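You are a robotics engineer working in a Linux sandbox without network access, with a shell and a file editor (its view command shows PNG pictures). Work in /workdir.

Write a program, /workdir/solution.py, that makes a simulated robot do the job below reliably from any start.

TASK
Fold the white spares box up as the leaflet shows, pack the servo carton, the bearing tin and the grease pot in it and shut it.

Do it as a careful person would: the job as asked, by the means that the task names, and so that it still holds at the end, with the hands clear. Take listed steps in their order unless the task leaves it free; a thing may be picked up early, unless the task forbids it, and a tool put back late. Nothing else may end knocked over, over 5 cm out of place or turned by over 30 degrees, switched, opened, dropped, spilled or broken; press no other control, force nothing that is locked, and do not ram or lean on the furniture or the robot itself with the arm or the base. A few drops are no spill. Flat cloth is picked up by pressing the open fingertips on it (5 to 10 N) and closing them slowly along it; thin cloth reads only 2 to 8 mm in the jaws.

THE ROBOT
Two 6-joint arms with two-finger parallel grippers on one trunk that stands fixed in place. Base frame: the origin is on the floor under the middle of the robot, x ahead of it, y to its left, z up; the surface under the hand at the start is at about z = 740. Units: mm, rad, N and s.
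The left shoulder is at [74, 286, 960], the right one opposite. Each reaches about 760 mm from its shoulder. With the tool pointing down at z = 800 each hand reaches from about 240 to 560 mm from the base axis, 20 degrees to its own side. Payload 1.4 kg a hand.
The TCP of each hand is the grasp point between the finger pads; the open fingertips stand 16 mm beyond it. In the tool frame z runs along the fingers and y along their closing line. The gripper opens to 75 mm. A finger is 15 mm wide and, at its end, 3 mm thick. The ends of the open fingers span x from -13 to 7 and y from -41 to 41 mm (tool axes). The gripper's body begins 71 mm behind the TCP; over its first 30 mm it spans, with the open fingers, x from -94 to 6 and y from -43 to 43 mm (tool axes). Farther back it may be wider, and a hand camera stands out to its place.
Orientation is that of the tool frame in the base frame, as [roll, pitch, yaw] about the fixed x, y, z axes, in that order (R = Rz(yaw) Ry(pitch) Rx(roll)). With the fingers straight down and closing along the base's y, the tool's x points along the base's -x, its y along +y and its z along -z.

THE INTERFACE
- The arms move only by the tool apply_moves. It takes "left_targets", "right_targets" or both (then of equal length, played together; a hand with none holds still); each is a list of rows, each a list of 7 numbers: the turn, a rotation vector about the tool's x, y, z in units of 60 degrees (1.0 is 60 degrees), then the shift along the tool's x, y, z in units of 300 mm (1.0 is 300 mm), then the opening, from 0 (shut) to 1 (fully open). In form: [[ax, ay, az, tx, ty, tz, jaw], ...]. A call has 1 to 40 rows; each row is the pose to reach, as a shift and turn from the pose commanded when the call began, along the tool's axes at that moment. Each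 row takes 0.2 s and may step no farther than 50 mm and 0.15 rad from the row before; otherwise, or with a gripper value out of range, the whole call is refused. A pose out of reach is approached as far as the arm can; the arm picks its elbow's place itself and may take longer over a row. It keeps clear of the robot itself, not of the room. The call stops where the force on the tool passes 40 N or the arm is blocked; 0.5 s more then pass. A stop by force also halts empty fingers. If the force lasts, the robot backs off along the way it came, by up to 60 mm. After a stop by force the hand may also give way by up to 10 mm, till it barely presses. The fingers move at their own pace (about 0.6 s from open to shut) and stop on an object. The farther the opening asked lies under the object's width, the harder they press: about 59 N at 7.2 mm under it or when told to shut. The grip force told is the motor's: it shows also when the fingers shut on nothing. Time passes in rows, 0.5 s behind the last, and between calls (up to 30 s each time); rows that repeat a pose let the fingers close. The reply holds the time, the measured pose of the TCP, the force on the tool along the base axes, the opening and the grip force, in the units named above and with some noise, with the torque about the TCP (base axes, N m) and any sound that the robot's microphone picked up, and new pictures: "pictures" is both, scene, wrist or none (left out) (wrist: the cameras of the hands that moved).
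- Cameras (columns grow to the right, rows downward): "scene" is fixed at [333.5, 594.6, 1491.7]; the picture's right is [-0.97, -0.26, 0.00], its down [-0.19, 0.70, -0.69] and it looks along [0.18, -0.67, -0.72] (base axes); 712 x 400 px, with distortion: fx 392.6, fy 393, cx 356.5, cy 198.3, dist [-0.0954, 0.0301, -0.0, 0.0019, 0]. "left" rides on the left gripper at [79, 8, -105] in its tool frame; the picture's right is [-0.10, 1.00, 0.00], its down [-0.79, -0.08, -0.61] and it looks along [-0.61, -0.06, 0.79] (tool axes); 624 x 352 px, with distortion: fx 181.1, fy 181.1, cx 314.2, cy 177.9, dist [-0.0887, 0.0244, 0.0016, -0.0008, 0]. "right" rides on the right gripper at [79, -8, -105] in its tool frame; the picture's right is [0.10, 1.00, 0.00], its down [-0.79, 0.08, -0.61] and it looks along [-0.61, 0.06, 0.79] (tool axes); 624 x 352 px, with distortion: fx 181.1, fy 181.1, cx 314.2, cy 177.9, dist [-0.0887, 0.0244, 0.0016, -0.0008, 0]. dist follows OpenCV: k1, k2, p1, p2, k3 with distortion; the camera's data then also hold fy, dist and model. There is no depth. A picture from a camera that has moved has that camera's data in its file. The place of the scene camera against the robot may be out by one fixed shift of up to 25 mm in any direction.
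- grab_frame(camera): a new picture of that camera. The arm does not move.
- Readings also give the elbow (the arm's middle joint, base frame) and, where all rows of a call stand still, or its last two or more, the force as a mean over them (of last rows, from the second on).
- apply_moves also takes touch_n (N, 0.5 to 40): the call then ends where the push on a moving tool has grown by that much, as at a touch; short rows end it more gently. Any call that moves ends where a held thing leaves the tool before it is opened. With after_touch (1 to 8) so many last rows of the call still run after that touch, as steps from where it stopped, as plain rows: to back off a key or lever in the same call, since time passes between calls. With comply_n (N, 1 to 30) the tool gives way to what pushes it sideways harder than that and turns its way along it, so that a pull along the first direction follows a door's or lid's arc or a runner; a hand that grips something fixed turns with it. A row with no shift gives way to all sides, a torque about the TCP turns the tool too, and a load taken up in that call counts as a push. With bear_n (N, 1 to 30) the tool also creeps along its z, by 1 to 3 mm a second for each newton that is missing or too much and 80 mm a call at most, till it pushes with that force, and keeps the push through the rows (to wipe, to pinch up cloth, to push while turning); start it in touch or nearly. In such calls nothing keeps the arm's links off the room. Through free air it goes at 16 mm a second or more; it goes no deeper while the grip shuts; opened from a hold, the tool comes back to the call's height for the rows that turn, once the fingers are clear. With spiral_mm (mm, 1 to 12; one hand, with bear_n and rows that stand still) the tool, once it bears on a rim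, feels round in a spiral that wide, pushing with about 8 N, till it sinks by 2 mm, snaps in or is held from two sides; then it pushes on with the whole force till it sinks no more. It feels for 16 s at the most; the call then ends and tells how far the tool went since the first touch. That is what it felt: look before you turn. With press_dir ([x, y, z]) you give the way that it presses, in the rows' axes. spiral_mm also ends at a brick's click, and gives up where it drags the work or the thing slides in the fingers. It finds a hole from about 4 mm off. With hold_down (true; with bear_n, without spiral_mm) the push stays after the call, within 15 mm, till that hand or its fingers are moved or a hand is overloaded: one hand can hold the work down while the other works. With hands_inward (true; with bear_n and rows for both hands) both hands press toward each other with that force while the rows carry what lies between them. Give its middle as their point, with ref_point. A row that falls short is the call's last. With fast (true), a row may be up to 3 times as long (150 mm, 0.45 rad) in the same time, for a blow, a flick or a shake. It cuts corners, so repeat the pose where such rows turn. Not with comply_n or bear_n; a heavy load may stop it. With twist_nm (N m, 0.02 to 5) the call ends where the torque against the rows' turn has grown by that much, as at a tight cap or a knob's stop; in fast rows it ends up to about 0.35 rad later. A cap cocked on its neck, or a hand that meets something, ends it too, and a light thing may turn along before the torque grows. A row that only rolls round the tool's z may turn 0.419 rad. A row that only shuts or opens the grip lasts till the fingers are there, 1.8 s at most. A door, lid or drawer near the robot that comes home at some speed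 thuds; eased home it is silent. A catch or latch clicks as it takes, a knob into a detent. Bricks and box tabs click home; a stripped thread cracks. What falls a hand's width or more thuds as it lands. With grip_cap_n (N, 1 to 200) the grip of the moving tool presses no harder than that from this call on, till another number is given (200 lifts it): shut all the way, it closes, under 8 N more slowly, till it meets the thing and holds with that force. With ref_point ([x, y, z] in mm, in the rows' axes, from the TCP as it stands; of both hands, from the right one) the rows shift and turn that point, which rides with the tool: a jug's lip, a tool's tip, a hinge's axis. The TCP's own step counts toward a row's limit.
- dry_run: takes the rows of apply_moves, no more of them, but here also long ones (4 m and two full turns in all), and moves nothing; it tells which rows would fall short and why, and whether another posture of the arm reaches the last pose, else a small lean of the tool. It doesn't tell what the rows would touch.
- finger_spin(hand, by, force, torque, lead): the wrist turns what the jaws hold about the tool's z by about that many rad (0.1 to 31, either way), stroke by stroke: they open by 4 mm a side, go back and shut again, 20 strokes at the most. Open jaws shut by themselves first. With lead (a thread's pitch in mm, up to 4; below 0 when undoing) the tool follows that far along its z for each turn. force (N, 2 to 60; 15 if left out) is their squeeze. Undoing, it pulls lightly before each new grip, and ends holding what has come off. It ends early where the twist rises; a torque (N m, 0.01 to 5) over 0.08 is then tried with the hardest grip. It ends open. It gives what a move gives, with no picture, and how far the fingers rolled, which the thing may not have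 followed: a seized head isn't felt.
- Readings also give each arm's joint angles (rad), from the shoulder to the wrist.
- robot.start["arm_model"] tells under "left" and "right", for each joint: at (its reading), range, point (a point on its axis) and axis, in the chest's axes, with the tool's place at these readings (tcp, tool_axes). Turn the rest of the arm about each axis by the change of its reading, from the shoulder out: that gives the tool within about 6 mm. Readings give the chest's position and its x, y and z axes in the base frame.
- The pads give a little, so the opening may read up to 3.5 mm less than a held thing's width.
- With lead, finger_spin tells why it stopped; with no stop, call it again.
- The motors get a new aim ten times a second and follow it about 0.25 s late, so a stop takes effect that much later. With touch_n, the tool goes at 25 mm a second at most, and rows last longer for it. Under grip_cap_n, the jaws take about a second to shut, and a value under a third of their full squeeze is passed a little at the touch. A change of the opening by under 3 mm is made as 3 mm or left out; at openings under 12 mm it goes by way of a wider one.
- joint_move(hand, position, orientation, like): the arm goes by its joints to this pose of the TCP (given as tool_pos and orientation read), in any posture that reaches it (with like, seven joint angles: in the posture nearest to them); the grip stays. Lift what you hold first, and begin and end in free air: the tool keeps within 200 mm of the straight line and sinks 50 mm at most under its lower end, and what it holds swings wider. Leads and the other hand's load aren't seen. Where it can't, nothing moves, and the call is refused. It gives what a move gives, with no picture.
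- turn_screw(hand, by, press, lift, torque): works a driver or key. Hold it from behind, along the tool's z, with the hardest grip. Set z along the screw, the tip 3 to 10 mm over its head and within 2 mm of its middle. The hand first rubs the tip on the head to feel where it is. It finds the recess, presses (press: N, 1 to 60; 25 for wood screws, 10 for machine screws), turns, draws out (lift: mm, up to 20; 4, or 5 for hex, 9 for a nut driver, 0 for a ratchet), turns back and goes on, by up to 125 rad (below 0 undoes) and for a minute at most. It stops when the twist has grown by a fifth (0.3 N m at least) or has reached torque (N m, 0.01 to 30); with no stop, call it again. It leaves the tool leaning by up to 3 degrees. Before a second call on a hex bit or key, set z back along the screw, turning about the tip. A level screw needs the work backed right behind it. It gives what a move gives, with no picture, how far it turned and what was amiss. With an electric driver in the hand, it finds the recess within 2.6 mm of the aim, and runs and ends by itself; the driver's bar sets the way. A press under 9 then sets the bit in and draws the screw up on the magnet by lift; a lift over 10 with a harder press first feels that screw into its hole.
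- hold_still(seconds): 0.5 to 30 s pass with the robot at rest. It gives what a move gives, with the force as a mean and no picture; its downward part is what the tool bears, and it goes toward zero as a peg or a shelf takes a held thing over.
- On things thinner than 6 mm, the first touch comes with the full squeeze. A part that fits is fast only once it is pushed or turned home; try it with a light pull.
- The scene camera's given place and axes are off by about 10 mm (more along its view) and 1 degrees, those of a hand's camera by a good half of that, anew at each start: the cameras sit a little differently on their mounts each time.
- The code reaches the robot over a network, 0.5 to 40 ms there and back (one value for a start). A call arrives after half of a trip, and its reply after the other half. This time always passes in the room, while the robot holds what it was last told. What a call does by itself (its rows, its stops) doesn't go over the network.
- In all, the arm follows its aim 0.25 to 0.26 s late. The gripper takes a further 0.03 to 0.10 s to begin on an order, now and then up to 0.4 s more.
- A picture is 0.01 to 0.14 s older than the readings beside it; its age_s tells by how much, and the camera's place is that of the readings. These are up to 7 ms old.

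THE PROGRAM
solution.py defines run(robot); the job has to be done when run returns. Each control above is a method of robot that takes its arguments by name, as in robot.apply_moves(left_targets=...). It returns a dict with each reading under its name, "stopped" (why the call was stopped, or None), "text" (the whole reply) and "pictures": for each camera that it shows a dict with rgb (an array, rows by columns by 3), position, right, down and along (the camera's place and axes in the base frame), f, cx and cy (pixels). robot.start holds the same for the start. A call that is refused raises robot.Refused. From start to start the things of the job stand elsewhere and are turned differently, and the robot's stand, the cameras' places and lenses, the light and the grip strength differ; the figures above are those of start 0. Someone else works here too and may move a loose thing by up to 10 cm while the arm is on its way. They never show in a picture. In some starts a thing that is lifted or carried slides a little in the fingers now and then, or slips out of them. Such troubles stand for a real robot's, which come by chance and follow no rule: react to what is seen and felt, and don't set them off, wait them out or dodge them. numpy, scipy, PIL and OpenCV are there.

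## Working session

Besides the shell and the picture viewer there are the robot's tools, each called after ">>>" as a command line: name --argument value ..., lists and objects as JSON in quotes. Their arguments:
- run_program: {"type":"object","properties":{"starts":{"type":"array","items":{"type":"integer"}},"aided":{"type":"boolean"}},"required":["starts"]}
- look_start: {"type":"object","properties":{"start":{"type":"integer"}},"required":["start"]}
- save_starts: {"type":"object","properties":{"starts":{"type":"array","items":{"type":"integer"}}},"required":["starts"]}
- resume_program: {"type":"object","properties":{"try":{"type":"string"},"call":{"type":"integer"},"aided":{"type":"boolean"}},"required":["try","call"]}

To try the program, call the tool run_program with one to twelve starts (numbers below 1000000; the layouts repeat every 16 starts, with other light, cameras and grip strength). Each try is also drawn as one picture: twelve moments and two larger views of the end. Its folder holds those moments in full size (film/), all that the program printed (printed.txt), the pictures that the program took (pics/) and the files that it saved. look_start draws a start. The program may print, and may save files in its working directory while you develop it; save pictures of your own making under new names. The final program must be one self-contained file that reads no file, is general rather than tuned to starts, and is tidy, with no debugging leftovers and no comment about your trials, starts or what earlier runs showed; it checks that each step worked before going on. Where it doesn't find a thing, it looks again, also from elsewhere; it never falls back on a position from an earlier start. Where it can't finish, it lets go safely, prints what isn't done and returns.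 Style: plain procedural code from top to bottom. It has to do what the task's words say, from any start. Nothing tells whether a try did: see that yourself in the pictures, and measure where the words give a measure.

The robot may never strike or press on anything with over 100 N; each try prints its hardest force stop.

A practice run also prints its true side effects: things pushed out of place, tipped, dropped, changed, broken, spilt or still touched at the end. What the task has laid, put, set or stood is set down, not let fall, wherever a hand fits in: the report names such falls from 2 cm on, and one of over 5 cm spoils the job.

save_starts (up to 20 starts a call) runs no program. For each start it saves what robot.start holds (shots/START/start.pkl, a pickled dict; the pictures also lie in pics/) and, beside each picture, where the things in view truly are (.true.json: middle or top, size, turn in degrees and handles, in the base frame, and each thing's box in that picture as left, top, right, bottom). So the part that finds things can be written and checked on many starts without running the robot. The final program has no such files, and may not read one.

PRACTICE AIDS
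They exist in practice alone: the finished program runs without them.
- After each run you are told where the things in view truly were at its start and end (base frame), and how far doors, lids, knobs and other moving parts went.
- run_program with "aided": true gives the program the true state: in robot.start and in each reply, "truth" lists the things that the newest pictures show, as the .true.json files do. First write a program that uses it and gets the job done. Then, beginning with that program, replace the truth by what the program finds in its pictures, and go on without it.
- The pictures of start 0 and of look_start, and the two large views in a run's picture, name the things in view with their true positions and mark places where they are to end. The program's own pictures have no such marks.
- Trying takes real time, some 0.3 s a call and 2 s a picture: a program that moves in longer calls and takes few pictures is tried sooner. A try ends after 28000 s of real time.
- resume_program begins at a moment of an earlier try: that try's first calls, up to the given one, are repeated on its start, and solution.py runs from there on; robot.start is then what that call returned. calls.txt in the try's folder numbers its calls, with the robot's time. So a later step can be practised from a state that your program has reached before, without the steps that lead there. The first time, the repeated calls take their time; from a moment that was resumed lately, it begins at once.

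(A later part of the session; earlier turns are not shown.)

```bash
cd /workdir; sed -n 380,710p dev/core.py
```

```text
            return
        lead = S["drift"][hand] * DEADBAND
        off = aim - q
        lead = np.where(np.abs(off) < 0.001, lead, np.where(off * lead > 0, lead + off, np.sign(off) * DEADBAND * 0.9))
        pose = forward(hand, aim + lead)[:2]
        rows = {hand + "_targets": [row(S["sent"][hand], pose, S["jaw"][hand])] * 2}
        S["reply"] = S["robot"].apply_moves(**rows)
        S["sent"][hand], S["drift"][hand] = pose, lead / DEADBAND
        note("settle", S["reply"])


# ------------------------------------------------------------------ vision

def camera_pose(camera, shot, x):
    """Place and axes (columns: right, down, along) of a camera, with its errors applied."""
    if camera == "scene":
        place = shot["position"] + x[SCENE:SCENE + 3]
        axes = rot(x[SCENE + 3:SCENE + 6]) @ np.array([shot["right"], shot["down"], shot["along"]]).T
        return place, axes
    k = ARM[camera] + 12
    tip, tool = forward(camera, true_joints(camera, shot["joints"], x))[:2]
    tip, tool = tip + x[SHAKE:SHAKE + 3], rot(x[SHAKE + 3:]) @ tool
    place, axes = S["mount"][camera]
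    return tip + tool @ (place + x[k:k + 3]), tool @ rot(x[k + 3:k + 6]) @ axes


def project(shot, pose, points):
    local = (points - pose[0]) @ pose[1]
    depth = np.maximum(local[..., 2], 1.0)
    u, v = local[..., 0] / depth, local[..., 1] / depth
    k1, k2, p1, p2, k3 = shot.get("dist", np.zeros(5))
    r = np.minimum(u * u + v * v, 9.0)
    gain = 1 + r * (k1 + r * (k2 + r * k3))
    return np.stack([shot["f"] * (u * gain + 2 * p1 * u * v + p2 * (r + 2 * u * u)) + shot["cx"],
                     shot.get("fy", shot["f"]) * (v * gain + p1 * (r + 2 * v * v) + 2 * p2 * u * v) + shot["cy"]], -1)


def sample(image, pixels, border=cv2.BORDER_REPLICATE):
    pixels = pixels.astype(np.float32)
    return cv2.remap(image, pixels[..., 0], pixels[..., 1], cv2.INTER_LINEAR, borderMode=border)


def snap(camera):
    reply = S["robot"].grab_frame(camera=camera)
    shot = dict(reply["pictures"][camera], camera=camera)
    shot["smooth"] = cv2.GaussianBlur(shot["rgb"].astype(np.float32), (0, 0), 0.7)
    if camera != "scene":
        readings = reply if camera + "_tool_pos" in reply else S["reply"]
        shot["joints"] = read_joints(camera, readings)
        if camera not in S["mount"]:
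            tip, tool = read_pose(camera, readings)
            axes = Rotation.from_matrix(np.array([shot["right"], shot["down"], shot["along"]]).T).as_matrix()
            S["mount"][camera] = (tool.T @ (shot["position"] - tip), tool.T @ axes)
    note("snap", reply, shot)
    return shot


def warmth(colour):
    return (colour[..., 0] - colour[..., 2]) / (colour[..., 0] + colour[..., 2] + 1)


def first_panel(frames, eye, points):
    """Along each ray from the eye through a point: share of the way to the nearest card."""
    nearest = np.full(len(points), np.inf)
    for name, (origin, axes) in frames.items():
        start, rays = (eye - origin) @ axes, (points - eye) @ axes
        share = -start[2] / np.where(np.abs(rays[:, 2]) < 1e-9, 1e-9, rays[:, 2])
        hits = start[:2] + share[:, None] * rays[:, :2]
        outline = PANELS[name][3]
        sides = unit(np.roll(outline, -1, 0) - outline)
        gaps = hits[:, None] - outline
        inside = (sides[:, 0] * gaps[..., 1] - sides[:, 1] * gaps[..., 0] > -0.3).all(1) & (share > 0)
        nearest = np.where(inside, np.minimum(nearest, share), nearest)
    return nearest


def outline_points(spacing=5.0):
    """Points along every panel's edges: panel, place, way along the edge."""
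    names, places, ways = [], [], []
    for name, (_, _, _, outline) in PANELS.items():
        for a, b in zip(outline, np.roll(outline, -1, 0)):
            length = np.linalg.norm(b - a)
            count = int((length - 4) / spacing)
            for i in range(count):
                names.append(name)
                places.append(vec(*(a + (b - a) * (2 + (i + 0.5) / count * (length - 4)) / length), 0))
                ways.append(vec(*(b - a) / length, 0))
    return np.array(names), np.array(places), np.array(ways)


EDGE_PANEL, EDGE_PLACE, EDGE_WAY = outline_points()


def silhouette(shot, x):
    """The card's outline against the table as the camera should see it."""
    frames, pose = panel_frames(x), camera_pose(shot["camera"], shot, x)
    points, ways, outs = np.zeros((3, len(EDGE_PLACE), 3))
    facing = np.zeros(len(EDGE_PLACE))
    for name, (origin, axes) in frames.items():
        own = EDGE_PANEL == name
        height = (pose[0] - origin) @ axes[:, 2]
        points[own] = origin + (EDGE_PLACE[own] + UP * np.sign(height) * CARD / 2) @ axes.T
        ways[own] = EDGE_WAY[own] @ axes.T
        outs[own] = np.cross(EDGE_WAY[own], UP) @ axes.T
        facing[own] = abs(height)
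    pixels = project(shot, pose, points)
    slope = np.stack([project(shot, pose, points + 0.1 * d) - pixels for d in np.eye(3)], -1) / 0.1
    along = np.einsum("nij,nj->ni", slope, ways)
    normals = unit(along[:, ::-1] * vec(1, -1))
    normals *= np.sign(np.einsum("ni,nij,nj->n", normals, slope, outs))[:, None]
    gains = np.einsum("ni,nij->nj", normals, slope)
    scale = np.linalg.norm(gains, axis=1) + 1e-9
    distance = np.linalg.norm(points - pose[0], axis=1)
    height, width = shot["rgb"].shape[:2]
    keep = ((points - pose[0]) @ pose[1][:, 2] > 0.42 * distance) & (facing > 0.1 * distance)
    keep &= (pixels > 3).all(1) & (pixels < vec(width - 4, height - 4)).all(1)
    across = gains / scale[:, None]
    for gap in (2.5 + 0.5 / scale, 3.0 + 2.5 / scale):
        keep &= np.isinf(first_panel(frames, pose[0], points + across * gap[:, None]))
    weights = np.minimum(1.0, np.linalg.norm(along, axis=1) * 5 / 4)
    return {"panels": EDGE_PANEL[keep], "points": points[keep], "pixels": pixels[keep], "normals": normals[keep],
            "gains": gains[keep], "weights": weights[keep], "frames": frames, "pose": pose}


def edge_jacobian(shot, x, view):
    """How far each outline point moves across its edge (px) for a change of each state."""
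    points, gains, camera = view["points"], view["gains"], shot["camera"]
    jac = np.zeros((len(points), STATES))

    def turning(pivot):
        return np.cross(points - pivot, gains)

    jac[:, BOX:BOX + 3], jac[:, BOX + 3:BOX + 6] = gains, turning(box_frame(x)[0])
    for name in set(view["panels"]):
        own, part = view["panels"] == name, name
        while part != "floor":
            parent, point, way, _ = PANELS[part]
            if point is not None:
                origin, axes = view["frames"][parent]
                axis = axes @ np.cross(vec(*way, 0), UP)
                jac[own, FOLD + CREASES.index(part)] = turning(origin + axes @ vec(*point, 0))[own] @ axis
            part = parent
    eye = view["pose"][0]
    if camera == "scene":
        jac[:, SCENE:SCENE + 3], jac[:, SCENE + 3:SCENE + 6] = -gains, -turning(eye)
    else:
        k = ARM[camera]
        tip, tool, axes, pivots = forward(camera, true_joints(camera, shot["joints"], x))
        jac[:, k:k + 6] = -np.stack([turning(pivot) @ axis for axis, pivot in zip(axes, pivots)], 1)
        jac[:, k + 6:k + 12] = jac[:, k:k + 6] * sag_levers(camera, shot["joints"])
        jac[:, k + 12:k + 15], jac[:, k + 15:k + 18] = -gains @ tool, -turning(eye) @ tool
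        jac[:, SHAKE:SHAKE + 3], jac[:, SHAKE + 3:] = -gains, -turning(tip)
    return jac


def edge_strength(shot, view, offsets):
    """Per outline point and offset (px): how much it looks like card giving way to table."""
    colours = sample(shot["smooth"], view["pixels"][:, None] + offsets[None, :, None] * view["normals"][:, None])
    blue, warm = np.log(colours[..., 2] + 15), warmth(colours)
    drop = colours[:, 3:-7, 2] - colours[:, 7:-3, 2]
    browner = warm[:, 10:] - warm[:, :-10]
    fits = (browner > 0.07) & (blue[:, :-10] - blue[:, 10:] > 0.12)
    return offsets[5:-5], drop / (colours[:, :-10, 2] + 15), fits


def find_edges(shot, view, reach):
    """Offset (px) of the best edge within reach of each outline point, and whether there is one."""
    widest = np.ceil(reach.max())
    offsets, drop, fits = edge_strength(shot, view, np.arange(-widest - 3, widest + 3.1, 0.5))
    score = np.minimum(drop, 0.3 + 0.1 * drop) * fits * (np.abs(offsets) <= reach[:, None])
    score = score * (1 - 0.3 * (offsets / reach[:, None]) ** 2)
    score[:, 1:-1] *= (drop[:, 1:-1] >= drop[:, :-2]) & (drop[:, 1:-1] >= drop[:, 2:])
    best, rows = np.argmax(score[:, 1:-1], 1) + 1, np.arange(len(score))
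    before, peak, after = (drop[rows, best + i] for i in (-1, 0, 1))
    fine = np.clip(0.25 * (before - after) / np.minimum(before - 2 * peak + after, -1e-6), -0.25, 0.25)
    return offsets[best] + fine, score[rows, best] > 0.06


def loosen(index, spread, value=None):
    """Tell the filter that a state may have changed (and what it is likely to be now)."""
    S["cov"][index, index] += spread ** 2
    if value is not None:
        S["x"][index] = value


def loosen_box(shift, degrees):
    for index, spread in ((BOX, shift), (BOX + 1, shift), (BOX + 5, np.radians(degrees))):
        loosen(index, spread)


def expect(name, degrees, spread):
    loosen(FOLD + CREASES.index(name), np.radians(spread), np.radians(degrees))


def fit(shot, start=None):
    """Fit the filter's estimate to the card's outline in a picture: (state, covariance, matches, points)."""
    prior, cov = S["x"].copy(), S["cov"].copy()
    prior[SHAKE:] = 0
    cov[SHAKE:], cov[:, SHAKE:] = 0, 0
    cov[SHAKE:, SHAKE:] = np.diag(np.square([0.8, 0.8, 0.8, 0.004, 0.004, 0.004]))
    x, known, after = (prior if start is None else start).copy(), np.linalg.inv(cov), cov
    good = found = np.zeros(0, bool)
    for limit in (30, 22, 15, 10, 6, 4, 3, 2.5):
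        view = silhouette(shot, x)
        if len(view["points"]) < 5:
            return prior, cov, 0, 0
        jac = edge_jacobian(shot, x, view)
        reach = np.clip(2 + 2.5 * np.sqrt(np.einsum("ni,ij,nj->n", jac, cov, jac)), 2.5, limit)
        offsets, found = find_edges(shot, view, reach)
        change = np.zeros(STATES)
        for _ in range(5):
            misfit = offsets - jac @ change
            weights = found * view["weights"] / (1 + (misfit / (0.35 * reach)) ** 2) ** 2 / (0.4 + 0.1 * reach) ** 2
            after = np.linalg.inv(known + jac.T @ (weights[:, None] * jac))
            change = after @ (jac.T @ (weights * offsets) + known @ (prior - x))
        x = x + change
        good = found & (np.abs(offsets - jac @ change) < 1.0)
    return x, (after + after.T) / 2, int(good.sum()), len(found)


def look(*cameras):
    """Take pictures and update the estimate; gives the number of outline points that matched."""
    total = 0
    for camera in cameras:
        shot = snap(camera)
        x, cov, matches, points = fit(shot)
        if matches >= 12:
            S["x"], S["cov"] = x, cov
            total += matches
        note("fit", None, shot, matches, points)
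    return total


def top_view(shot, x, xs, ys, height):
    """The picture as seen from above, for a level plane; rows run along x, columns along y."""
    grid = np.stack([*np.meshgrid(xs, ys, indexing="ij"), np.full((len(xs), len(ys)), height)], -1)
    pose = camera_pose(shot["camera"], shot, x)
    pixels = project(shot, pose, grid)
    pixels[unit(grid - pose[0]) @ pose[1][:, 2] < 0.42] = -9
    return sample(shot["smooth"], pixels, cv2.BORDER_CONSTANT)


def match_blank(shot, yaws):
    """Search the table for the flat blank: (x, y, yaw, score)."""
    cell, half = 4.0, 90
    xs, ys = np.arange(-260, 1000, cell), np.arange(-700, 900, cell)
    view = top_view(shot, S["x"], xs, ys, TABLE + CARD)
    warm, bright = warmth(view), view[..., 0] > 55
    middle = bright & (np.abs(xs - 450) < 200)[:, None] & (np.abs(ys - 50) < 400)
    if middle.sum() < 500:
        return 0.0, 0.0, 0.0, 0.0
    split = (np.percentile(warm[middle], 8) + np.percentile(warm[middle], 85)) / 2
    card = (np.clip((split - warm) / 0.05, -1, 1) * bright).astype(np.float32)
    best = (0.0, 0.0, 0.0, -1.0)
    for yaw in yaws:
        shape = np.zeros((2 * half + 1,) * 2, np.uint8)
        for _, _, _, outline in PANELS.values():
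            corners = outline @ rot(UP * yaw)[:2, :2].T / cell + half
            cv2.fillPoly(shape, [np.round(corners[:, ::-1] * 16).astype(np.int32)], 1, shift=4)
        shape = cv2.morphologyEx(shape, cv2.MORPH_CLOSE, np.ones((3, 3)))
        rim = shape - cv2.erode(shape, np.ones((11, 11)))
        ring = cv2.dilate(shape, np.ones((11, 11))) - shape
        pattern = (0.3 * shape / shape.sum() + 0.25 * rim / rim.sum() - 0.45 * ring / ring.sum()).astype(np.float32)
        _, score, _, (j, i) = cv2.minMaxLoc(cv2.matchTemplate(card, pattern, cv2.TM_CCORR))
        if score > best[3]:
            best = (xs[i + half], ys[j + half], yaw, score)
    return best


def acquire(shot, found):
    """Fit a picture in which the flat blank was found at (x, y, yaw) by the camera's present estimate."""
    x, cov = S["x"], S["cov"]
    guess = x.copy()
    guess[[BOX, BOX + 1, BOX + 5]] = found[0], found[1], x[BOX + 5] + wrap(found[2] - x[BOX + 5])
    x, cov, matches, points = fit(shot, guess)
    note("fit", None, dict(shot, x=x), matches, points)
    if matches < 60:
        return False
    S["x"], S["cov"] = x, cov
    return True


def wrap(angle):
    return (angle + np.pi) % (2 * np.pi) - np.pi


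def find_fingertips(shot):
    """Pixels of the two open fingertips in a hand camera's picture, or None."""
    place, axes = S["mount"][shot["camera"]]
    red, tips = shot["smooth"][..., 0], []
    for side in (-1, 1):
        u, v = np.round(project(shot, (place, axes), vec(4.5, side * 38.5, 0))).astype(int)
        patch = cv2.resize(red[v - 22:v + 38, u - 24:u + 24], None, fx=4, fy=4, interpolation=cv2.INTER_LINEAR)
        dark, light = np.percentile(patch[-40:], 12), np.percentile(patch[:80], 30)
        if light < 1.6 * dark:
            return None
        _, labels, stats, _ = cv2.connectedComponentsWithStats((patch < (dark + light) / 2).astype(np.uint8))
        if len(stats) < 2:
            return None
        rows, columns = np.nonzero(labels == 1 + np.argmax(stats[1:, cv2.CC_STAT_AREA]))
        end = columns[rows < rows.min() + 8]
        if rows.min() < 8 or np.ptp(end) > 36:
            return None
        tips.append(((end.mean() + 0.5) / 4 - 0.5 + u - 24, rows.min() / 4 - 0.5 + v - 22))
    return np.array(tips)


def fit_mount(shot, tips):
    """Correct a hand camera's mount so that the open fingertips are where it sees them."""
    hand = shot["camera"]
    k, (place, axes) = ARM[hand] + 12, S["mount"][hand]
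    ends = np.array([vec(4.5, side * (S["reply"][hand + "_opening"] / 2 + 1.2), 0) for side in (-1, 1)])

    def seen(x):
        return project(shot, (place + x[k:k + 3], rot(x[k + 3:k + 6]) @ axes), ends).ravel()

    prior, x, cov = S["x"], S["x"].copy(), S["cov"]
    for _ in range(3):
        jac = np.zeros((4, STATES))
        for i in range(k, k + 6):
            jac[:, i] = (seen(x + 1e-4 * np.eye(STATES)[i]) - seen(x)) / 1e-4
        gain = cov @ jac.T @ np.linalg.inv(jac @ cov @ jac.T + np.diag([0.3, 0.6, 0.3, 0.6]) ** 2)
        x = prior + gain @ (tips.ravel() - seen(x) + jac @ (x - prior))
    S["x"], S["cov"] = x, cov - gain @ jac @ cov
```

```bash
cd /workdir; cat dev/job.py
```

```text
# ------------------------------------------------------------ the job's poses
# Poses are given about the box: x away from the robot, y toward the lid, z up.  Where the
# lid points to the right, everything is mirrored and the hands change roles.

def plan_frame(place=None):
    x, y, yaw = S["x"][[BOX, BOX + 1, BOX + 5]] if place is None else place
    return vec(x, y, TABLE), rot(UP * yaw) @ np.diag([S["mirror"], 1, 1])


def at(x, y, z, heading, lean=(0, 0), jaw=0.0, force=(0, 0, 0), pad=0, frame=None):
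    """A hand's pose; with pad (1 or -1) the place is that of one finger."""
    origin, axes = frame or plan_frame()
    tool = tool_axes(heading, lean)
    tip = origin + axes @ (vec(x, y, z) - tool[:, 1] * pad * jaw / 2)
    return tip, axes @ tool * vec(1, np.linalg.det(axes), 1), jaw, axes @ vec(*force)


def in_box(point):
    origin, axes = plan_frame()
    return (point - origin) @ axes


def panel(name, side):
    """The name of the far (1) or near (-1) one of a pair of panels."""
    return name + ("+" if side * S["mirror"] > 0 else "-")


def easy(hand, point, turn=0.0, lean=(0, 0), jaw=JAW):
    """A pose over a point of the base frame that comes easily to the arm."""
    out = point - S["model"][hand]["points"][0]
    return reachable(hand, (point, tool_axes(np.degrees(np.arctan2(out[1], out[0])) + turn, lean), jaw, np.zeros(3)))


def raised(hand, pose, height, jaw=None):
    """The pose at another height over the table, with no force."""
    return reachable(hand, (vec(*pose[0][:2], TABLE + height), pose[1], pose[2] if jaw is None else jaw, np.zeros(3)))


def parked(hand):
    return easy(hand, vec(330, 340 * SIDE[hand], TABLE + 150))


def park(*hands):
    travel({hand: [parked(hand)] for hand in hands})


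# ------------------------------------------------------------------ folding

FINGERS = np.array([(x, side * y, -h) for h in range(0, 41, 2) for side in (-1, 1)
                    for y in [2 + 0.105 * h] for x in (min(5 + 0.3 * h, 7), -4 - 0.8 * h)], float)


def hold(hand, x, y, heading, lean, force=16.0):
    """Press the floor panel to the table with closed fingers."""
    pose = reachable(hand, at(x, y, CARD + 1, heading, lean))
    travel({hand: [raised(hand, pose, 75)]})
    move({hand: [raised(hand, pose, 10), raised(hand, pose, -3), raised(hand, pose, -4), (*pose[:3], -UP * force)]})


def lift_off(*hands, height=75):
    """Stop pushing and go straight up."""
    move({hand: [(*aimed_pose(hand)[:3], np.zeros(3)), raised(hand, aimed_pose(hand), height)] for hand in hands})


def brace(hand, force):
    """The pose in which the holding hand also takes a sideways force."""
    tip, tool, jaw, push = aimed_pose(hand)
    return tip, tool, jaw, push[:3] * UP + force[:3] * vec(1, 1, 0)


def pushed_to(hand, name):
    """How far the closed fingers have folded a panel (degrees), their lever, and the way they fold it."""
    tip, tool = hand_pose(hand)
    parent, point, way, outline = PANELS[name]
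    origin, axes = panel_frames(S["x"])[parent]
    local = (tip + FINGERS @ tool.T - origin) @ axes
    out = (local[:, :2] - point) @ way
    lever = np.hypot(out, local[:, 2])
    flat = local[:, :2] + np.outer(lever - out, way)
    gaps = np.array([cv2.pointPolygonTest(outline.astype(np.float32), tuple(p), True) for p in flat])
    angle = np.arctan2(local[:, 2], out) + CARD / 2 / lever
    best = np.argmax(np.where(gaps > -1, angle, -9))
    if gaps[best] <= -1:
        raise Trouble("the fingers missed the " + name)
    normal = axes @ vec(*(-np.sin(angle[best]) * vec(*way)), np.cos(angle[best]))
    return np.degrees(angle[best]), lever[best], normal


def pry(hand, other, crease, way, length, heading, lean, force, degrees=38):
    """Raise a flat panel a little, by the friction of a finger's pad on its cut edge."""
    way, tool = vec(*way, 0), tool_axes(heading, lean)
    pad = np.sign(tool[:, 1] @ way)

    def pose(out, z, inward=0.0, up=0.0):
        return at(*(vec(*crease, z) + way * out), heading, lean, 56, UP * up - way * inward, pad)

    def finger():
        place = in_box(hand_pose(hand)[0]) + tool[:, 1] * pad * 28 - vec(*crease, 0)
        return place @ way, place[2]

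    travel({hand: [raised(hand, pose(length + 9, 0), 75)]})
    move({hand: [pose(length + 9, 14), pose(length + 9, 5), pose(length + 9, 0), pose(length + 9, 0, 0, -4)]}, rest=1)
    say("  down", np.array(finger()), S["reply"][hand + "_force"])
    move({hand: [pose(length, 0, 4, -4), pose(length, 0, force, -4)],
          other: [aimed_pose(other), brace(other, -0.5 * pose(0, 0, force)[3])]}, step=4, rest=1)
    say("  edge", np.array(finger()), S["reply"][hand + "_force"])
    ground, top = finger()[1], length * np.sin(np.radians(degrees))
    for rise in range(8, int(top) + 36, 8):
        z = min(rise, top)
        move({hand: [pose(np.sqrt(length ** 2 - z ** 2), z, force * (1 - 0.25 * z / top), 1 + 0.25 * (rise - z))]}, step=4, rest=1)
        if finger()[1] - ground > top - 3:
            break
    tsay("  pried %s %s %d" % (np.round(finger(), 1), S["reply"][hand + "_force"], rise), None)
    move({hand: [(*aimed_pose(hand)[:3], np.zeros(3)), pose(length + 8, top + 8)],
          other: [brace(other, np.zeros(3))]}, step=10)
    tsay("  freed", None)


def fold_over(hand, other, crease, way, length, heading, lean, moment, end):
    """Pry a flat panel up and bend it to an angle from which it springs back to about upright."""
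    pry(hand, other, crease, way, length, heading, lean, 8.5)
    way, lever = vec(*way, 0), length - 17

    def pose(out, z, inward=0.0, up=0.0):
        return at(*(vec(*crease, z) + way * out), heading, lean, 0, UP * up - way * inward)

    def bent(degrees, share=1.0):
        c, s = np.cos(np.radians(degrees)), np.sin(np.radians(degrees))
        if degrees < 90:
            return pose(length * c, max(length * s - 17, 4), 5.5, 2 * c)
        return pose(lever * c + 2 * s, lever * s + 1.5 - 1.5 * c, *(share * moment / lever * vec(s, c)))

    def go(label, *poses, rest=1):
        move({hand: list(poses)}, step=8, rest=rest)
        place = in_box(hand_pose(hand)[0]) - vec(*crease, 0)
        tsay("  %s %s F%s" % (label, np.round([place @ way, place[2]]), np.round(S["reply"][hand + "_force"] @ plan_frame()[1])), None)

    go("up", pose(length + 12, 25), pose(length + 10, 3), pose(length - 3, 3), pose(length - 5, 4, 3, 2), bent(40), bent(65), bent(90))
    go("over", *[bent(a) for a in np.linspace(110, end, 4)], rest=8)
    go("off", bent(end, 0), bent(120, 0), pose(0, lever + 4), pose(10, 75))


def fold_side(side):
    hand, other = (S["lid hand"], S["front hand"])[::side]
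    S["tag"] = panel("side", side)
    hold(other, -55 * side, -15 * side, -70, (14 * side, 12 * side))
    fold_over(hand, other, (91.5 * side, 0), (side, 0), 50.5, -90 * side, (-8 * side, -12 * side), 200, 140)
    expect(panel("side", side), 77, 8)
    inspect(other)


def ready(hand):
    """The pose in which a hand waits over its own end of the box."""
    end = 1 if hand == S["lid hand"] else -1
    return reachable(hand, at(10, 150 * end, 110, 0, (0, -12 * end), JAW))


def inspect(holder):
    """Take both hands back and look at the box."""
    worker = HANDS[holder == "left"]
    travel({worker: [ready(worker)]})
    lift_off(holder, height=85)
    travel({holder: [ready(holder)]})
    loosen_box(2, 1)
    look(*HANDS)
    cheat()


def swing(hand, pose, reached, angle, end, lever, effort):
    """Push a panel round its crease in steps, each as hard as the last one showed to be needed."""
    most = 2.5 * effort
    for _ in range(14):
        aim = min(angle + 24, end)
        move({hand: [pose(aim, effort)]}, step=10, rest=1)
        angle = reached()
        tsay("    aim %.0f got %.0f effort %.1f" % (aim, angle, effort), None)
        if angle > end - 5:
            return
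        effort = np.clip(effort + 0.08 * lever * np.radians(aim - angle), 0, most)
    raise Trouble("a panel does not go round")


def fold_ear(hand, name, side, end):
    """Start an ear with a twist between the fingers, which spares its wall, and push it round."""
    cheat()
    hinge = 91.5 + 42 / np.tan(np.radians(fold(panel("side", side))))
    first, lean = (-85 if side < 0 and end < 0 else -90 * end), (0, -8 * end)
    pad = side * np.sign(tool_axes(first)[0, 1])

    def pose(degrees, force=0.0, jaw=36, lever=47, z=33, pad=pad):
        c, s = np.cos(np.radians(degrees)), np.sin(np.radians(degrees))
        heading = first + side * end * min(1.25 * degrees, 65)
        return reachable(hand, at((hinge - lever * s) * side, (70.7 + lever * c) * end, z, heading, lean, jaw,
                                  (-force * side * c, -force * end * s, 0), pad))

    def reached():
        tip, tool = hand_pose(hand)
        x, y, _ = in_box(tip + tool[:, 1] * pad * S["mirror"] * 18)
        return np.degrees(np.arctan2(hinge - x * side, y * end - 70.7)) % 360

    travel({hand: [raised(hand, pose(0, 0, 54, 38, pad=0), 80)]})
    look(hand)
    move({hand: [pose(0, 0, 54, 38, z=80, pad=0), pose(0, 0, 54, 38, pad=0)]})
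    move({hand: [pose(0, 0, 9, 38, pad=0)] * 3 + [pose(a, 0, 9, 38, pad=0) for a in (17, 35, 52)]}, step=12, rest=1)
    tsay("  twisted", None)
    move({hand: [pose(56, 1.2, 9, 40), pose(62, 1.2, 22, 43), pose(68, 1.2)]}, step=6)
    swing(hand, pose, reached, 68, 126, 46, 1.2)
    move({hand: [pose(120), pose(95), pose(65), pose(65, z=80)]})
    tsay("  in", None)
    expect(name, 76, 8)


def fold_ears(end):
    hand, other = (S["lid hand"], S["front hand"])[::end]
    hold(other, -12, -45 * end, 0, (0, 28 * end))
    for side in (-1, 1):
        S["tag"] = name = panel("back ear" if end > 0 else "front ear", side)
        fold_ear(hand, name, side, end)
    inspect(other)


def fold_front():
    hand, other = S["front hand"], S["lid hand"]
    S["tag"] = "front"
    hold(other, -14, 25, 0, (0, -25))
    pry(hand, other, (0, -74.1), (0, -1), 106.4, 0, (0, 14), 6.5, 48)

    def pose(y, z, forward=0.0, up=0.0, lean=14, jaw=0):
        return reachable(hand, at(-6, y, z, 0, (0, lean), jaw, (0, forward, up), 1))

    def go(*poses, rest=1):
        move({hand: list(poses)}, step=10, rest=rest)
        tip, tool = hand_pose(hand)
        tsay("  %s F%s j%.0f" % (np.round(in_box(tip + tool[:, 1] * S["mirror"] * S["jaw"][hand] / 2)), np.round(S["reply"][hand + "_force"] @ plan_frame()[1]), S["reply"][hand + "_opening"]), None)

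    def lifted(degrees):
        c, s = np.cos(np.radians(degrees)), np.sin(np.radians(degrees))
        return pose(-70 - 104 * c, 104 * s - 20, 3.7, 2 * c)

    go(pose(-200, 55), pose(-198, 12), pose(-174, 12), lifted(25), lifted(45), lifted(65))
    go(lifted(85), lifted(100))
    checkpoint("front up")
    roll()


def steer(hand, poses, within=3.0, most=5.0, tries=3):
    """Follow poses against a load, adding the force that each miss shows to be lacking."""
    extra = np.zeros(3)
    for tip, tool, jaw, force in poses:
        for _ in range(tries):
            move({hand: [(tip, tool, jaw, force + extra)]}, step=8, rest=1)
            miss = tip - hand_pose(hand)[0]
            now, _, axes, points = forward(hand, S["aim"][hand])
            levers = np.cross(axes, now - points)
            tsay("  miss %s F%s j%.0f" % (np.round(miss @ plan_frame()[1]), np.round((force + extra) @ plan_frame()[1], 1), S["reply"][hand + "_opening"]), None)
            extra = extra + 0.8 * np.linalg.solve(levers.T @ (levers / STIFFNESS[:, None]), miss)
            extra *= min(1.0, most / (np.linalg.norm(extra) + 1e-9))
            if np.linalg.norm(miss) < within:
                break


def roll():
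    hand, other = S["front hand"], S["lid hand"]
    S["tag"] = "roll"
    hold(other, -14, 25, 0, (0, -25))

    def pose(wall, bend, forward, down, lean, jaw=None, off=0):
        a, b, c = np.radians([wall, wall + 0.55 * bend, wall + bend])
        y, z = (vec(-74.1, 1.5) + 50.9 * vec(-np.cos(a), np.sin(a)) + 7 * vec(-np.cos(b), np.sin(b))
                + 38 * vec(-np.cos(c), np.sin(c)) - (1.5 + off) * vec(np.sin(c), np.cos(c)))
        jaw = min(JAW, (y + 77) / np.cos(np.radians(lean))) if jaw is None else jaw
        return reachable(hand, at(-6, y, z, 0, (0, lean), jaw, (0, forward, -down), 1))

    first = pose(51, 52, 0, 0, 25, 0, 15)
    travel({hand: [raised(hand, first, 125)]})
    move({hand: [first]})
    steer(hand, [pose(62, 56, 0.7, 0.5, 22, 0), pose(76, 64, 1, 1.5, 20, 40), pose(86, 78, 0.6, 3.5, 20, 72), pose(88, 92, 0, 5, 20, 72)], 4)
    snap("scene"), snap(hand), snap(other)
    checkpoint("level")
    steer(hand, [pose(82, 105, -1, 5.5, 20, 66), pose(84, 120, -0.5, 6, 17), pose(87, 135, 0, 6, 12), pose(88, 150, 0, 5, 6), pose(90, 165, 0, 3, 0)], 4, tries=2)
    snap("scene"), snap(hand), snap(other)
    move({hand: [pose(90, 178, 0, 0, 0, 0)]}, step=3, rest=5)
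    tsay("squeezed %s" % S["reply"][hand + "_opening"], None)
    move({hand: [pose(90, 150, 0, 0, 0, 45)]}, rest=3)
    lift_off(hand, height=80)
    inspect(other)
    snap("scene")
    tsay("rolled", None)
    checkpoint("rolled")


# --------------------------------------------------------------- getting ready

def find_blank():
    for hand in HANDS:
        resync(hand)
    park(*HANDS)
    shot = snap("scene")
    found = match_blank(shot, np.radians(np.arange(0, 360, 4)))
    S["x"][[BOX, BOX + 1, BOX + 5]] = found[0], found[1], wrap(found[2])
    if not acquire(shot, found):
        raise Trouble("the flat box was not found")
    S["mirror"] = 1 if np.cos(S["x"][BOX + 5]) > 0 else -1
    S["lid hand"], S["front hand"] = HANDS[::S["mirror"]]


def survey(hand, views):
    """Look at the flat blank from some sides, to learn where the hand truly is."""
    for i, (x, y, z, turn, lean) in enumerate(views):
        side = SIDE[hand]
        travel({hand: [easy(hand, box_frame()[0] + vec(x, y * side, z), turn * side, (0, lean * side))]})
        shot = snap(hand)
        if i == 0:
            tips = find_fingertips(shot)
            if tips is not None:
                fit_mount(shot, tips)
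            say(hand, tips is not None, acquire(shot, match_blank(shot, S["x"][BOX + 5] + np.radians(np.arange(-12, 13, 3)))))
        else:
            x, cov, matches, points = fit(shot)
            say(hand, matches, points, "tip change", forward(hand, true_joints(hand, shot["joints"], x))[0] - hand_pose(hand)[0], "box", x[BOX:BOX + 2])
            S["x"], S["cov"] = x, cov
            note("fit", None, shot, matches, points)
    park(hand)


def drag_blank(goal):
    """Slide the flat blank to (x, y, yaw) with a fingertip of each hand on it."""
    start = S["x"][[BOX, BOX + 1, BOX + 5]]
    change = np.r_[goal[:2] - start[:2], wrap(goal[2] - start[2])]
    spots = {}
    for hand, y in ((S["front hand"], -155), (S["lid hand"], 200)):
        middle = at(0, y, 0, 0, frame=plan_frame(start + change / 2))[0]
        spots[hand] = (np.clip(400 - middle[0], -55, 55), y)

    def pose(hand, share, z, force=0.0):
        frame = plan_frame(start + share * change)
        point, ahead = (at(*spots[hand], z, 0, frame=f)[0] for f in (frame, plan_frame(start + (share + 0.01) * change)))
        return (*easy(hand, point, jaw=0)[:3], force * (0.5 * unit(ahead - point) - UP))

    travel({hand: [pose(hand, 0, 50)] for hand in HANDS})
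    move({hand: [pose(hand, 0, 12), (*pose(hand, 0, CARD)[:3], -5 * UP)] for hand in HANDS}, rest=1)
    tsay("down %s" % [np.round(hand_pose(h)[0] - aimed_pose(h)[0]) for h in HANDS], None)
    for f in (0.25, 0.5, 0.75, 1):
        move({hand: [pose(hand, f, CARD, 5)] for hand in HANDS}, step=12, rest=1)
        tsay("drag %s %s" % (np.round((start + f * change) * vec(1, 1, 57.3)), [np.round(hand_pose(h)[0] - aimed_pose(h)[0]) for h in HANDS]), None)
    lift_off(*HANDS, height=50)
    S["x"][[BOX, BOX + 1, BOX + 5]] = start + change
    loosen_box(25, 8)
    park(*HANDS)
    shot = snap("scene")
    acquire(shot, match_blank(shot, S["x"][BOX + 5] + np.radians(np.arange(-30, 31, 3))))
    tsay("dragged %s" % np.round(S["x"][[BOX, BOX + 1, BOX + 5]] * vec(1, 1, 57.3)), None)


VIEWS = [(-10, 0, 150, 0, 0), (40, 20, 70, 40, 0), (-20, -50, 70, -50, -15), (20, 40, 90, 70, -20)]


def work_place(x=380.0):
    return vec(x, 30 * S["mirror"], np.radians(20 if S["mirror"] > 0 else 160))


def folds():
    fold_side(1)
    checkpoint("far")
    folds1()


def folds1():
    fold_side(-1)
    checkpoint("sides")
    folds2()


def folds2():
    fold_ears(1)
    fold_ears(-1)
    checkpoint("ears")
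    fold_front()
```

```bash
cd /workdir; cat dev/dbg.py dev/view.py dev/dry.py dev/x5.py
```

```text
# ---- development only
import pickle, copy, time
np.set_printoptions(suppress=True)
LOG=[]
def note(kind,reply,shot=None,*more):
    e={'kind':kind,'wall':time.time(),'tag':S.get('tag'),'more':more,'x':S['x'].copy(),'aim':dict(S['aim']),'sent':dict(S['sent']),'drift':dict(S['drift'])}
    if reply is not None: e['reply']={k:v for k,v in reply.items() if k not in('pictures','text')}; e['text']=[l for l in reply.get('text','').split('\n') if not l.startswith(('left_','right_','chest','clock')) and 'joints allow' not in l]
    if reply is not None and 'truth' in reply: S['truth']=reply['truth']
    if reply is not None:
        for k,v in reply.items():
            if 'sound' in k or 'heard' in k or 'micro' in k or (k=='stopped' and v): say('!!',k,str(v)[:70])
    if kind=='snap': e['shot']={k:v for k,v in shot.items() if k!='smooth'}; e['cov']=S['cov'].astype(np.float64)
    if kind=='fit' and 'x' in shot: e['x']=shot['x']
    LOG.append(e)
OUT=[]
def say(*a):
    OUT.append(' '.join(str(np.round(v,1)) if isinstance(v,(np.ndarray,float)) else str(v) for v in a))
def dump():
    pickle.dump({'ck':CK,'log':LOG,'model':S['model'],'mount':S['mount'],'S':{k:v for k,v in S.items() if k not in('robot','reply')}},open('log.pkl','wb'))
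    open('out.txt','w').write('\n'.join(OUT)+'\n')
NAMES={'left side':'side-','right side':'side+','left front ear':'front ear-','right front ear':'front ear+','left back ear':'back ear-','right back ear':'back ear+','front wall':'front','wall top':'top','inner wall':'inner','back wall':'back','lid':'lid','lid flap':'flap','left lid wing':'wing-','right lid wing':'wing+'}
def tangles(tr=None):
    return {NAMES[t['name'][17:]]:t['now'] for t in (tr or S.get('truth',[])) if 'now' in t and t['name'][17:] in NAMES}
def tbox(tr=None):
    for t in (tr or S.get('truth',[])):
        if t['name']=='white spares box': return t['centre'],t['yaw'],t['tilt']
def tsay(label,cam='scene'):
    if cam: snap(cam)
    b=tbox(); now={k:round(v) for k,v in tangles().items()}
    if b: now['box']='%d,%d,%d,%d,%d'%(b[0][0],b[0][1],b[0][2]-741,b[1],b[2])
    ch={k:v for k,v in now.items() if (v!=SEEN.get(k) if k=='box' else abs(v-SEEN.get(k,0))>1)}; SEEN.update(ch)
    say(label,'|',' '.join('%s=%s'%(k.replace(' ear','E').replace('front','F').replace('back','B') if 'ear' in k else k,v) for k,v in sorted(ch.items())))
SEEN={}
def cheat():
    for k,v in tangles().items(): expect(k,v,0.5)
CK={}
class Counted:
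    def __init__(s,r,n): s.r=r; s.n=n; s.Refused=r.Refused; s.start=r.start
    def __getattr__(s,k):
        f=getattr(s.r,k)
        def g(**kw):
            s.n+=1
            return f(**kw)
        return g
def checkpoint(name):
    CK[name]=(S['robot'].n,copy.deepcopy({k:({a:b for a,b in v.items() if a!='pictures'} if k=='reply' else v) for k,v in S.items() if k!='robot'}))
    say('CK',name,S['robot'].n)
def run(robot):
    try:
        if 'RESUME' in globals():
            import base64
            n,st=pickle.loads(base64.b64decode(RESUME)); S.update(st); S['robot']=Counted(robot,n)
            globals()[ENTRY]()
        else: job(Counted(robot,0))
    except Exception as e:
        import traceback; say('EXC',repr(e),[(f.name,f.lineno) for f in traceback.extract_tb(e.__traceback__)])
        try: S['tag']='exc'; tsay('at exc')
        except Exception: pass
    checkpoint('end'); dump()
def cheat_box():
    cheat(); b=tbox()
    if b:
        p=vec(60,0,0)+about('z',2)@(vec(*b[0][:2],0)-vec(60,0,0))+vec(2,4,0); yaw=b[1]+2
        if 0: say('   est',S['x'][[BOX,BOX+1,BOX+5]]*vec(1,1,57.3),'true',np.array([p[0],p[1],yaw]))
        loosen_box(3,1); S['x'][[BOX,BOX+1]]=p[:2]; S['x'][BOX+5]+=wrap(np.radians(yaw)-S['x'][BOX+5])
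import sys,pickle,glob,os
sys.path.insert(0,'/workdir/dev')
import numpy as np,cv2
import core
from core import *
np.set_printoptions(precision=1,suppress=True,linewidth=170)
core.note=lambda *a:None
def load(n=None):
    ds=sorted(glob.glob('/workdir/runs/*'),key=lambda d:int(os.path.basename(d).split('_')[0]))
    d=ds[-1] if n is None else [x for x in ds if str(n) in (os.path.basename(x).lstrip('0'),os.path.basename(x).lstrip('0').split('_')[0])][0]
    D=pickle.load(open(d+'/log.pkl','rb')); S.update(D['S']); return D['log']
def shots(L):
    out=[]
    for i,e in enumerate(L):
        if e['kind']=='snap':
            s=dict(e['shot']); s['smooth']=cv2.GaussianBlur(s['rgb'].astype(np.float32),(0,0),.7); s['i']=i; s['tag']=e['tag']; s['x0']=e['x']; s['cov0']=e['cov']; s['truth']=e['reply'].get('truth')
            s['x1']=L[i+1]['x'] if i+1<len(L) and L[i+1]['kind']=='fit' else None
            s['more']=L[i+1]['more'] if s['x1'] is not None else None
            out.append(s)
    return out
def draw(s,x=None,z=1,crop=None,gamma=.75):
    im=(255*(s['rgb']/255.)**gamma).astype(np.uint8)
    im=cv2.resize(im,None,fx=z,fy=z,interpolation=cv2.INTER_CUBIC)
    if x is not None:
        v=silhouette(s,x)
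        if len(v['points']):
            o,f=find_edges(s,v,np.full(len(v['points']),2.5))
            for p,g in zip(v['pixels'],f&(np.abs(o)<1)): cv2.circle(im,tuple(np.round(((p+.5)*z-.5)*16).astype(int)),14,(0,255,0) if g else (255,0,0),-1,shift=4)
    if crop is not None: im=im[int(crop[1]*z):int(crop[3]*z),int(crop[0]*z):int(crop[2]*z)].copy()
    if s['camera']!='scene': im=im[::-1,::-1].copy()
    cv2.putText(im,'%s %s'%(s.get('k',''),s['tag'] or ''),(4,14),0,.45,(255,255,0),1)
    return im
def sheet(ims,cols,name='a'):
    h=max(i.shape[0] for i in ims); w=max(i.shape[1] for i in ims); rows=-(-len(ims)//cols)
    W=np.zeros((rows*h,cols*w,3),np.uint8)
    for k,i in enumerate(ims): W[k//cols*h:k//cols*h+i.shape[0],k%cols*w:k%cols*w+i.shape[1]]=i
    cv2.imwrite('/workdir/pics/%s.png'%name,W[...,::-1])
def boxcrop(s,w=200,h=170):
    c=project(s,camera_pose('scene',s,s['x0']),box_frame(s['x0'])[0]+[0,0,40]); u=int(np.clip(c[0]-w/2,0,712-w)); v=int(np.clip(c[1]-h/2,0,400-h)); return (u,v,u+w,v+h)
if __name__=='__main__':
    # view.py run sel [o] : sel = python slice or comma list of shot numbers; o = overlay
    L=load(None if sys.argv[1]=='-' else sys.argv[1]); SS=shots(L)
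    for k,s in enumerate(SS): s['k']=k
    if len(sys.argv)==2:
        print(' | '.join('%d %s %s %s'%(s['k'],s['camera'][0],s['tag'],s['more'] or '') for s in SS)); sys.exit()
    sel=[s for part in sys.argv[2].split(',') for s in (eval('SS[%s]'%part) if ':' in part else [SS[int(part)]])]
    opt=sys.argv[3] if len(sys.argv)>3 else ''
    if 's' in opt: sel=[s for s in sel if s['camera']=='scene']
    if 'w' in opt: sel=[s for s in sel if s['camera']!='scene']
    big=2 if 'b' in opt else 1
    ims=[]
    for s in sel:
        x=(s['x1'] if s['x1'] is not None else s['x0']) if 'o' in opt else None
        if s['camera']=='scene': ims.append(draw(s,x,1.6*big,boxcrop(s,200 if 's' in opt else 290,170 if 's' in opt else 165)))
        else: ims.append(draw(s,x,.75*big))
    sheet(ims,max(1,(4 if 's' in opt else 3)//big+(big==2 and 's' not in opt)))
# offline clearance check: dry.py 'code' [x y yaw mirror]
import sys,pickle,collections
import numpy as np
np.set_printoptions(precision=1,suppress=True,linewidth=170)
src=''.join(open('/workdir/dev/%s.py'%n).read() for n in ('core','job','lid','nip','shut','wing','carry'))
exec(src); NCORE=open('/workdir/dev/core.py').read().count('\n')
st=pickle.load(open('/workdir/shots/8/start.pkl','rb'))
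class R: start=st
begin(R)
nop=lambda *a,**k:None
cheat_box=cheat=note=say=tsay=checkpoint=settle=resync=nop
look=lambda *a:100
class DD(dict):
    def __missing__(s,k): return 67.0 if 'opening' in k or 'grip' in k else np.zeros(3)
S['reply']=DD(); S['robot'].hold_still=nop
def tangles(): return {}
def read_joints(h,r=None): return S['aim'][h]
def hand_pose(h): return aimed_pose(h)[:2]
NM=['tip','finger','fback','body','cyl','cam','stick','j5','wrist','fore']; RAD=np.array([4,12,14,18,31,17,7,49,53,40.])
def spheres(h,q,jaw):
    tip,Rm,ax,P=forward(h,q); out=[]
    T=lambda *v:tip+Rm@vec(*v)
    for s in(-1,1):
        out+=[(0,T(0,s*(jaw/2+1),-4)),(1,T(-10,s*(jaw/2+2),-35)),(2,T(-8,s*(jaw/2+8),-70)),(2,T(-45,s*(jaw/2+8),-68)),(2,T(-80,s*(jaw/2+8),-80))]
        out+=[(3,T(x,s*25,-105)) for x in(-12,-44,-76)]
    out+=[(4,T(-44,0,-z)) for z in(125,155,185)]
    out+=[(5,T(86,8*SIDE[h],-131))]+[(6,T(-44+130*f,8*SIDE[h]*f,-165+34*f)) for f in(.4,.6,.8)]
    out+=[(7,P[4]),(8,P[3]),(8,(P[3]+P[4])/2)]
    e=P[2]; u=unit(P[3]-e); n=np.cross(u,ax[2])
    out+=[(9,P[3]+(e-P[3])*f+n*60*f*.8) for f in(.15,.3,.45,.6)]
    return np.array([k for k,_ in out]),np.array([p for _,p in out])
def plate(frames,name,p):
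    o,A=frames[name]; l=(p-o)@A; ol=PANELS[name][3].astype(np.float32)
    d=np.array([max(0,-cv2.pointPolygonTest(ol,(float(a),float(b)),True)) for a,b in l[:,:2]])
    return np.hypot(d,l[:,2])-1.5
REP=collections.OrderedDict(); ROWS=collections.Counter()
def rec(k,v,w):
    d=REP.setdefault(S.get('tag'),{})
    if k not in d or v<d[k][0]:
        f=sys._getframe(2); ch=[]
        while f and f.f_code.co_name!='<module>':
            if f.f_code.co_name not in('play','move','travel','go'): ch.append('%s:%d'%(f.f_code.co_name,f.f_lineno-NCORE))
            f=f.f_back
        d[k]=(v,w+('@'+'<'.join(ch[:2]) if k!='far' and v<15 else ''))
def play(tracks,**o):
    fr=panel_frames(S['x']); n=max(map(len,tracks.values())); ROWS[S.get('tag')]+=n+2.5
    for i in range(n):
        for h,t in tracks.items(): S['aim'][h],S['jaw'][h],S['push'][h]=t[i]
        sp={h:spheres(h,S['aim'][h],S['jaw'][h]) for h in HANDS}
        (k,p),(k2,p2)=sp['left'],sp['right']; d=np.linalg.norm(p[:,None]-p2,axis=2)-RAD[k][:,None]-RAD[k2]
        a,b=np.unravel_index(d.argmin(),d.shape); rec('arms',d.min(),NM[k[a]]+'/'+NM[k2[b]])
        def led(h):
            q=S['aim'][h]; return q+wind_up(h,q,S['push'][h])*1.07
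        (k,p),(k2,p2)=[spheres(h,led(h),S['jaw'][h]) for h in HANDS]; d=np.linalg.norm(p[:,None]-p2,axis=2)-RAD[k][:,None]-RAD[k2]
        a,b=np.unravel_index(d.argmin(),d.shape); rec('arms',d.min(),'C:'+NM[k[a]]+'/'+NM[k2[b]])
        for h,kk,pp in (('left',k,p),('right',k2,p2)):
            q=led(h); lo,hi=S['model'][h]['range'].T; m=np.minimum(q-lo,hi-q)+.05; rec('joint',100*m.min(),'C:%s%d'%(h[0],m.argmin()+1))
            d=np.hypot(np.maximum(pp[:,0]-160,0),np.maximum(pp[:,2]-875,0))-RAD[kk]; d[kk==9]=999; rec('beam',d.min(),'C:'+h[0]+NM[kk[d.argmin()]])
        for h in tracks:
            k,p=sp[h]; q=S['aim'][h]; lo,hi=S['model'][h]['range'].T; m=np.minimum(q-lo,hi-q); rec('joint',100*m.min(),'%s%d'%(h[0],m.argmin()+1))
            d=np.hypot(np.maximum(p[:,0]-160,0),np.maximum(p[:,2]-875,0))-RAD[k]; d[k==9]=999; rec('beam',d.min(),h[0]+NM[k[d.argmin()]])
            d=p[:,0]+RAD[k]-.3*(p[:,2]-740); rec('far',-d.max(),h[0]+NM[k[d.argmax()]])
            d=(p[:,2]-740-RAD[k]); d[k==0]=99; rec('table',d.min(),h[0]+NM[k[d.argmin()]])
            for name in PANELS:
                if abs(fr[name][1][2,2])<.999 or fr[name][0][2]>745:
                    d=plate(fr,name,p)-RAD[k]
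                    if d.min()<6: rec(h[0]+':'+name,d.min(),NM[k[d.argmin()]])
def report():
    for t,d in REP.items(): print('%-11s %3.0fs'%(t,ROWS[t]*.2),' '.join('%s=%d(%s)'%(k,v,w) for k,(v,w) in d.items() if v<{'arms':40,'joint':25,'beam':40,'table':8}.get(k,99)))
if __name__=='__main__':
    x,y,yaw,m=[float(v) for v in sys.argv[2:6]] if len(sys.argv)>2 else (380,30,20,1)
    S['mirror']=m=int(m); S['lid hand'],S['front hand']=HANDS[::m]
    S['x'][[BOX,BOX+1,BOX+5]]=x,y*m,np.radians(yaw if m>0 else 180-yaw)
    for h in HANDS: p=parked(h); S['aim'][h]=joints_for(h,p,home_joints(h,p[0]))
    snap=nop
    def setf(**k):
        for n,v in k.items():
            for c in CREASES:
                if c.rstrip('+-')==n.replace('_',' '): expect(c,v,1)
    try: exec(sys.argv[1])
    except Trouble as e:
        import traceback; print('TROUBLE',e,[(f.name,f.lineno-src.count('\n',0,src.index("# ------------------------------------------------------------ the job's"))+2) for f in traceback.extract_tb(e.__traceback__)][2:])
    report()
def job(robot):
    begin(robot); S['tag']='find'; find_blank(); say('scene',S['x'][BOX:BOX+6])
    for h in HANDS: survey(h,VIEWS[:2])
    checkpoint('seen'); S['tag']='drag'
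    drag_blank(work_place())
    for h in HANDS: survey(h,VIEWS)
    checkpoint('placed')
    folds()
```

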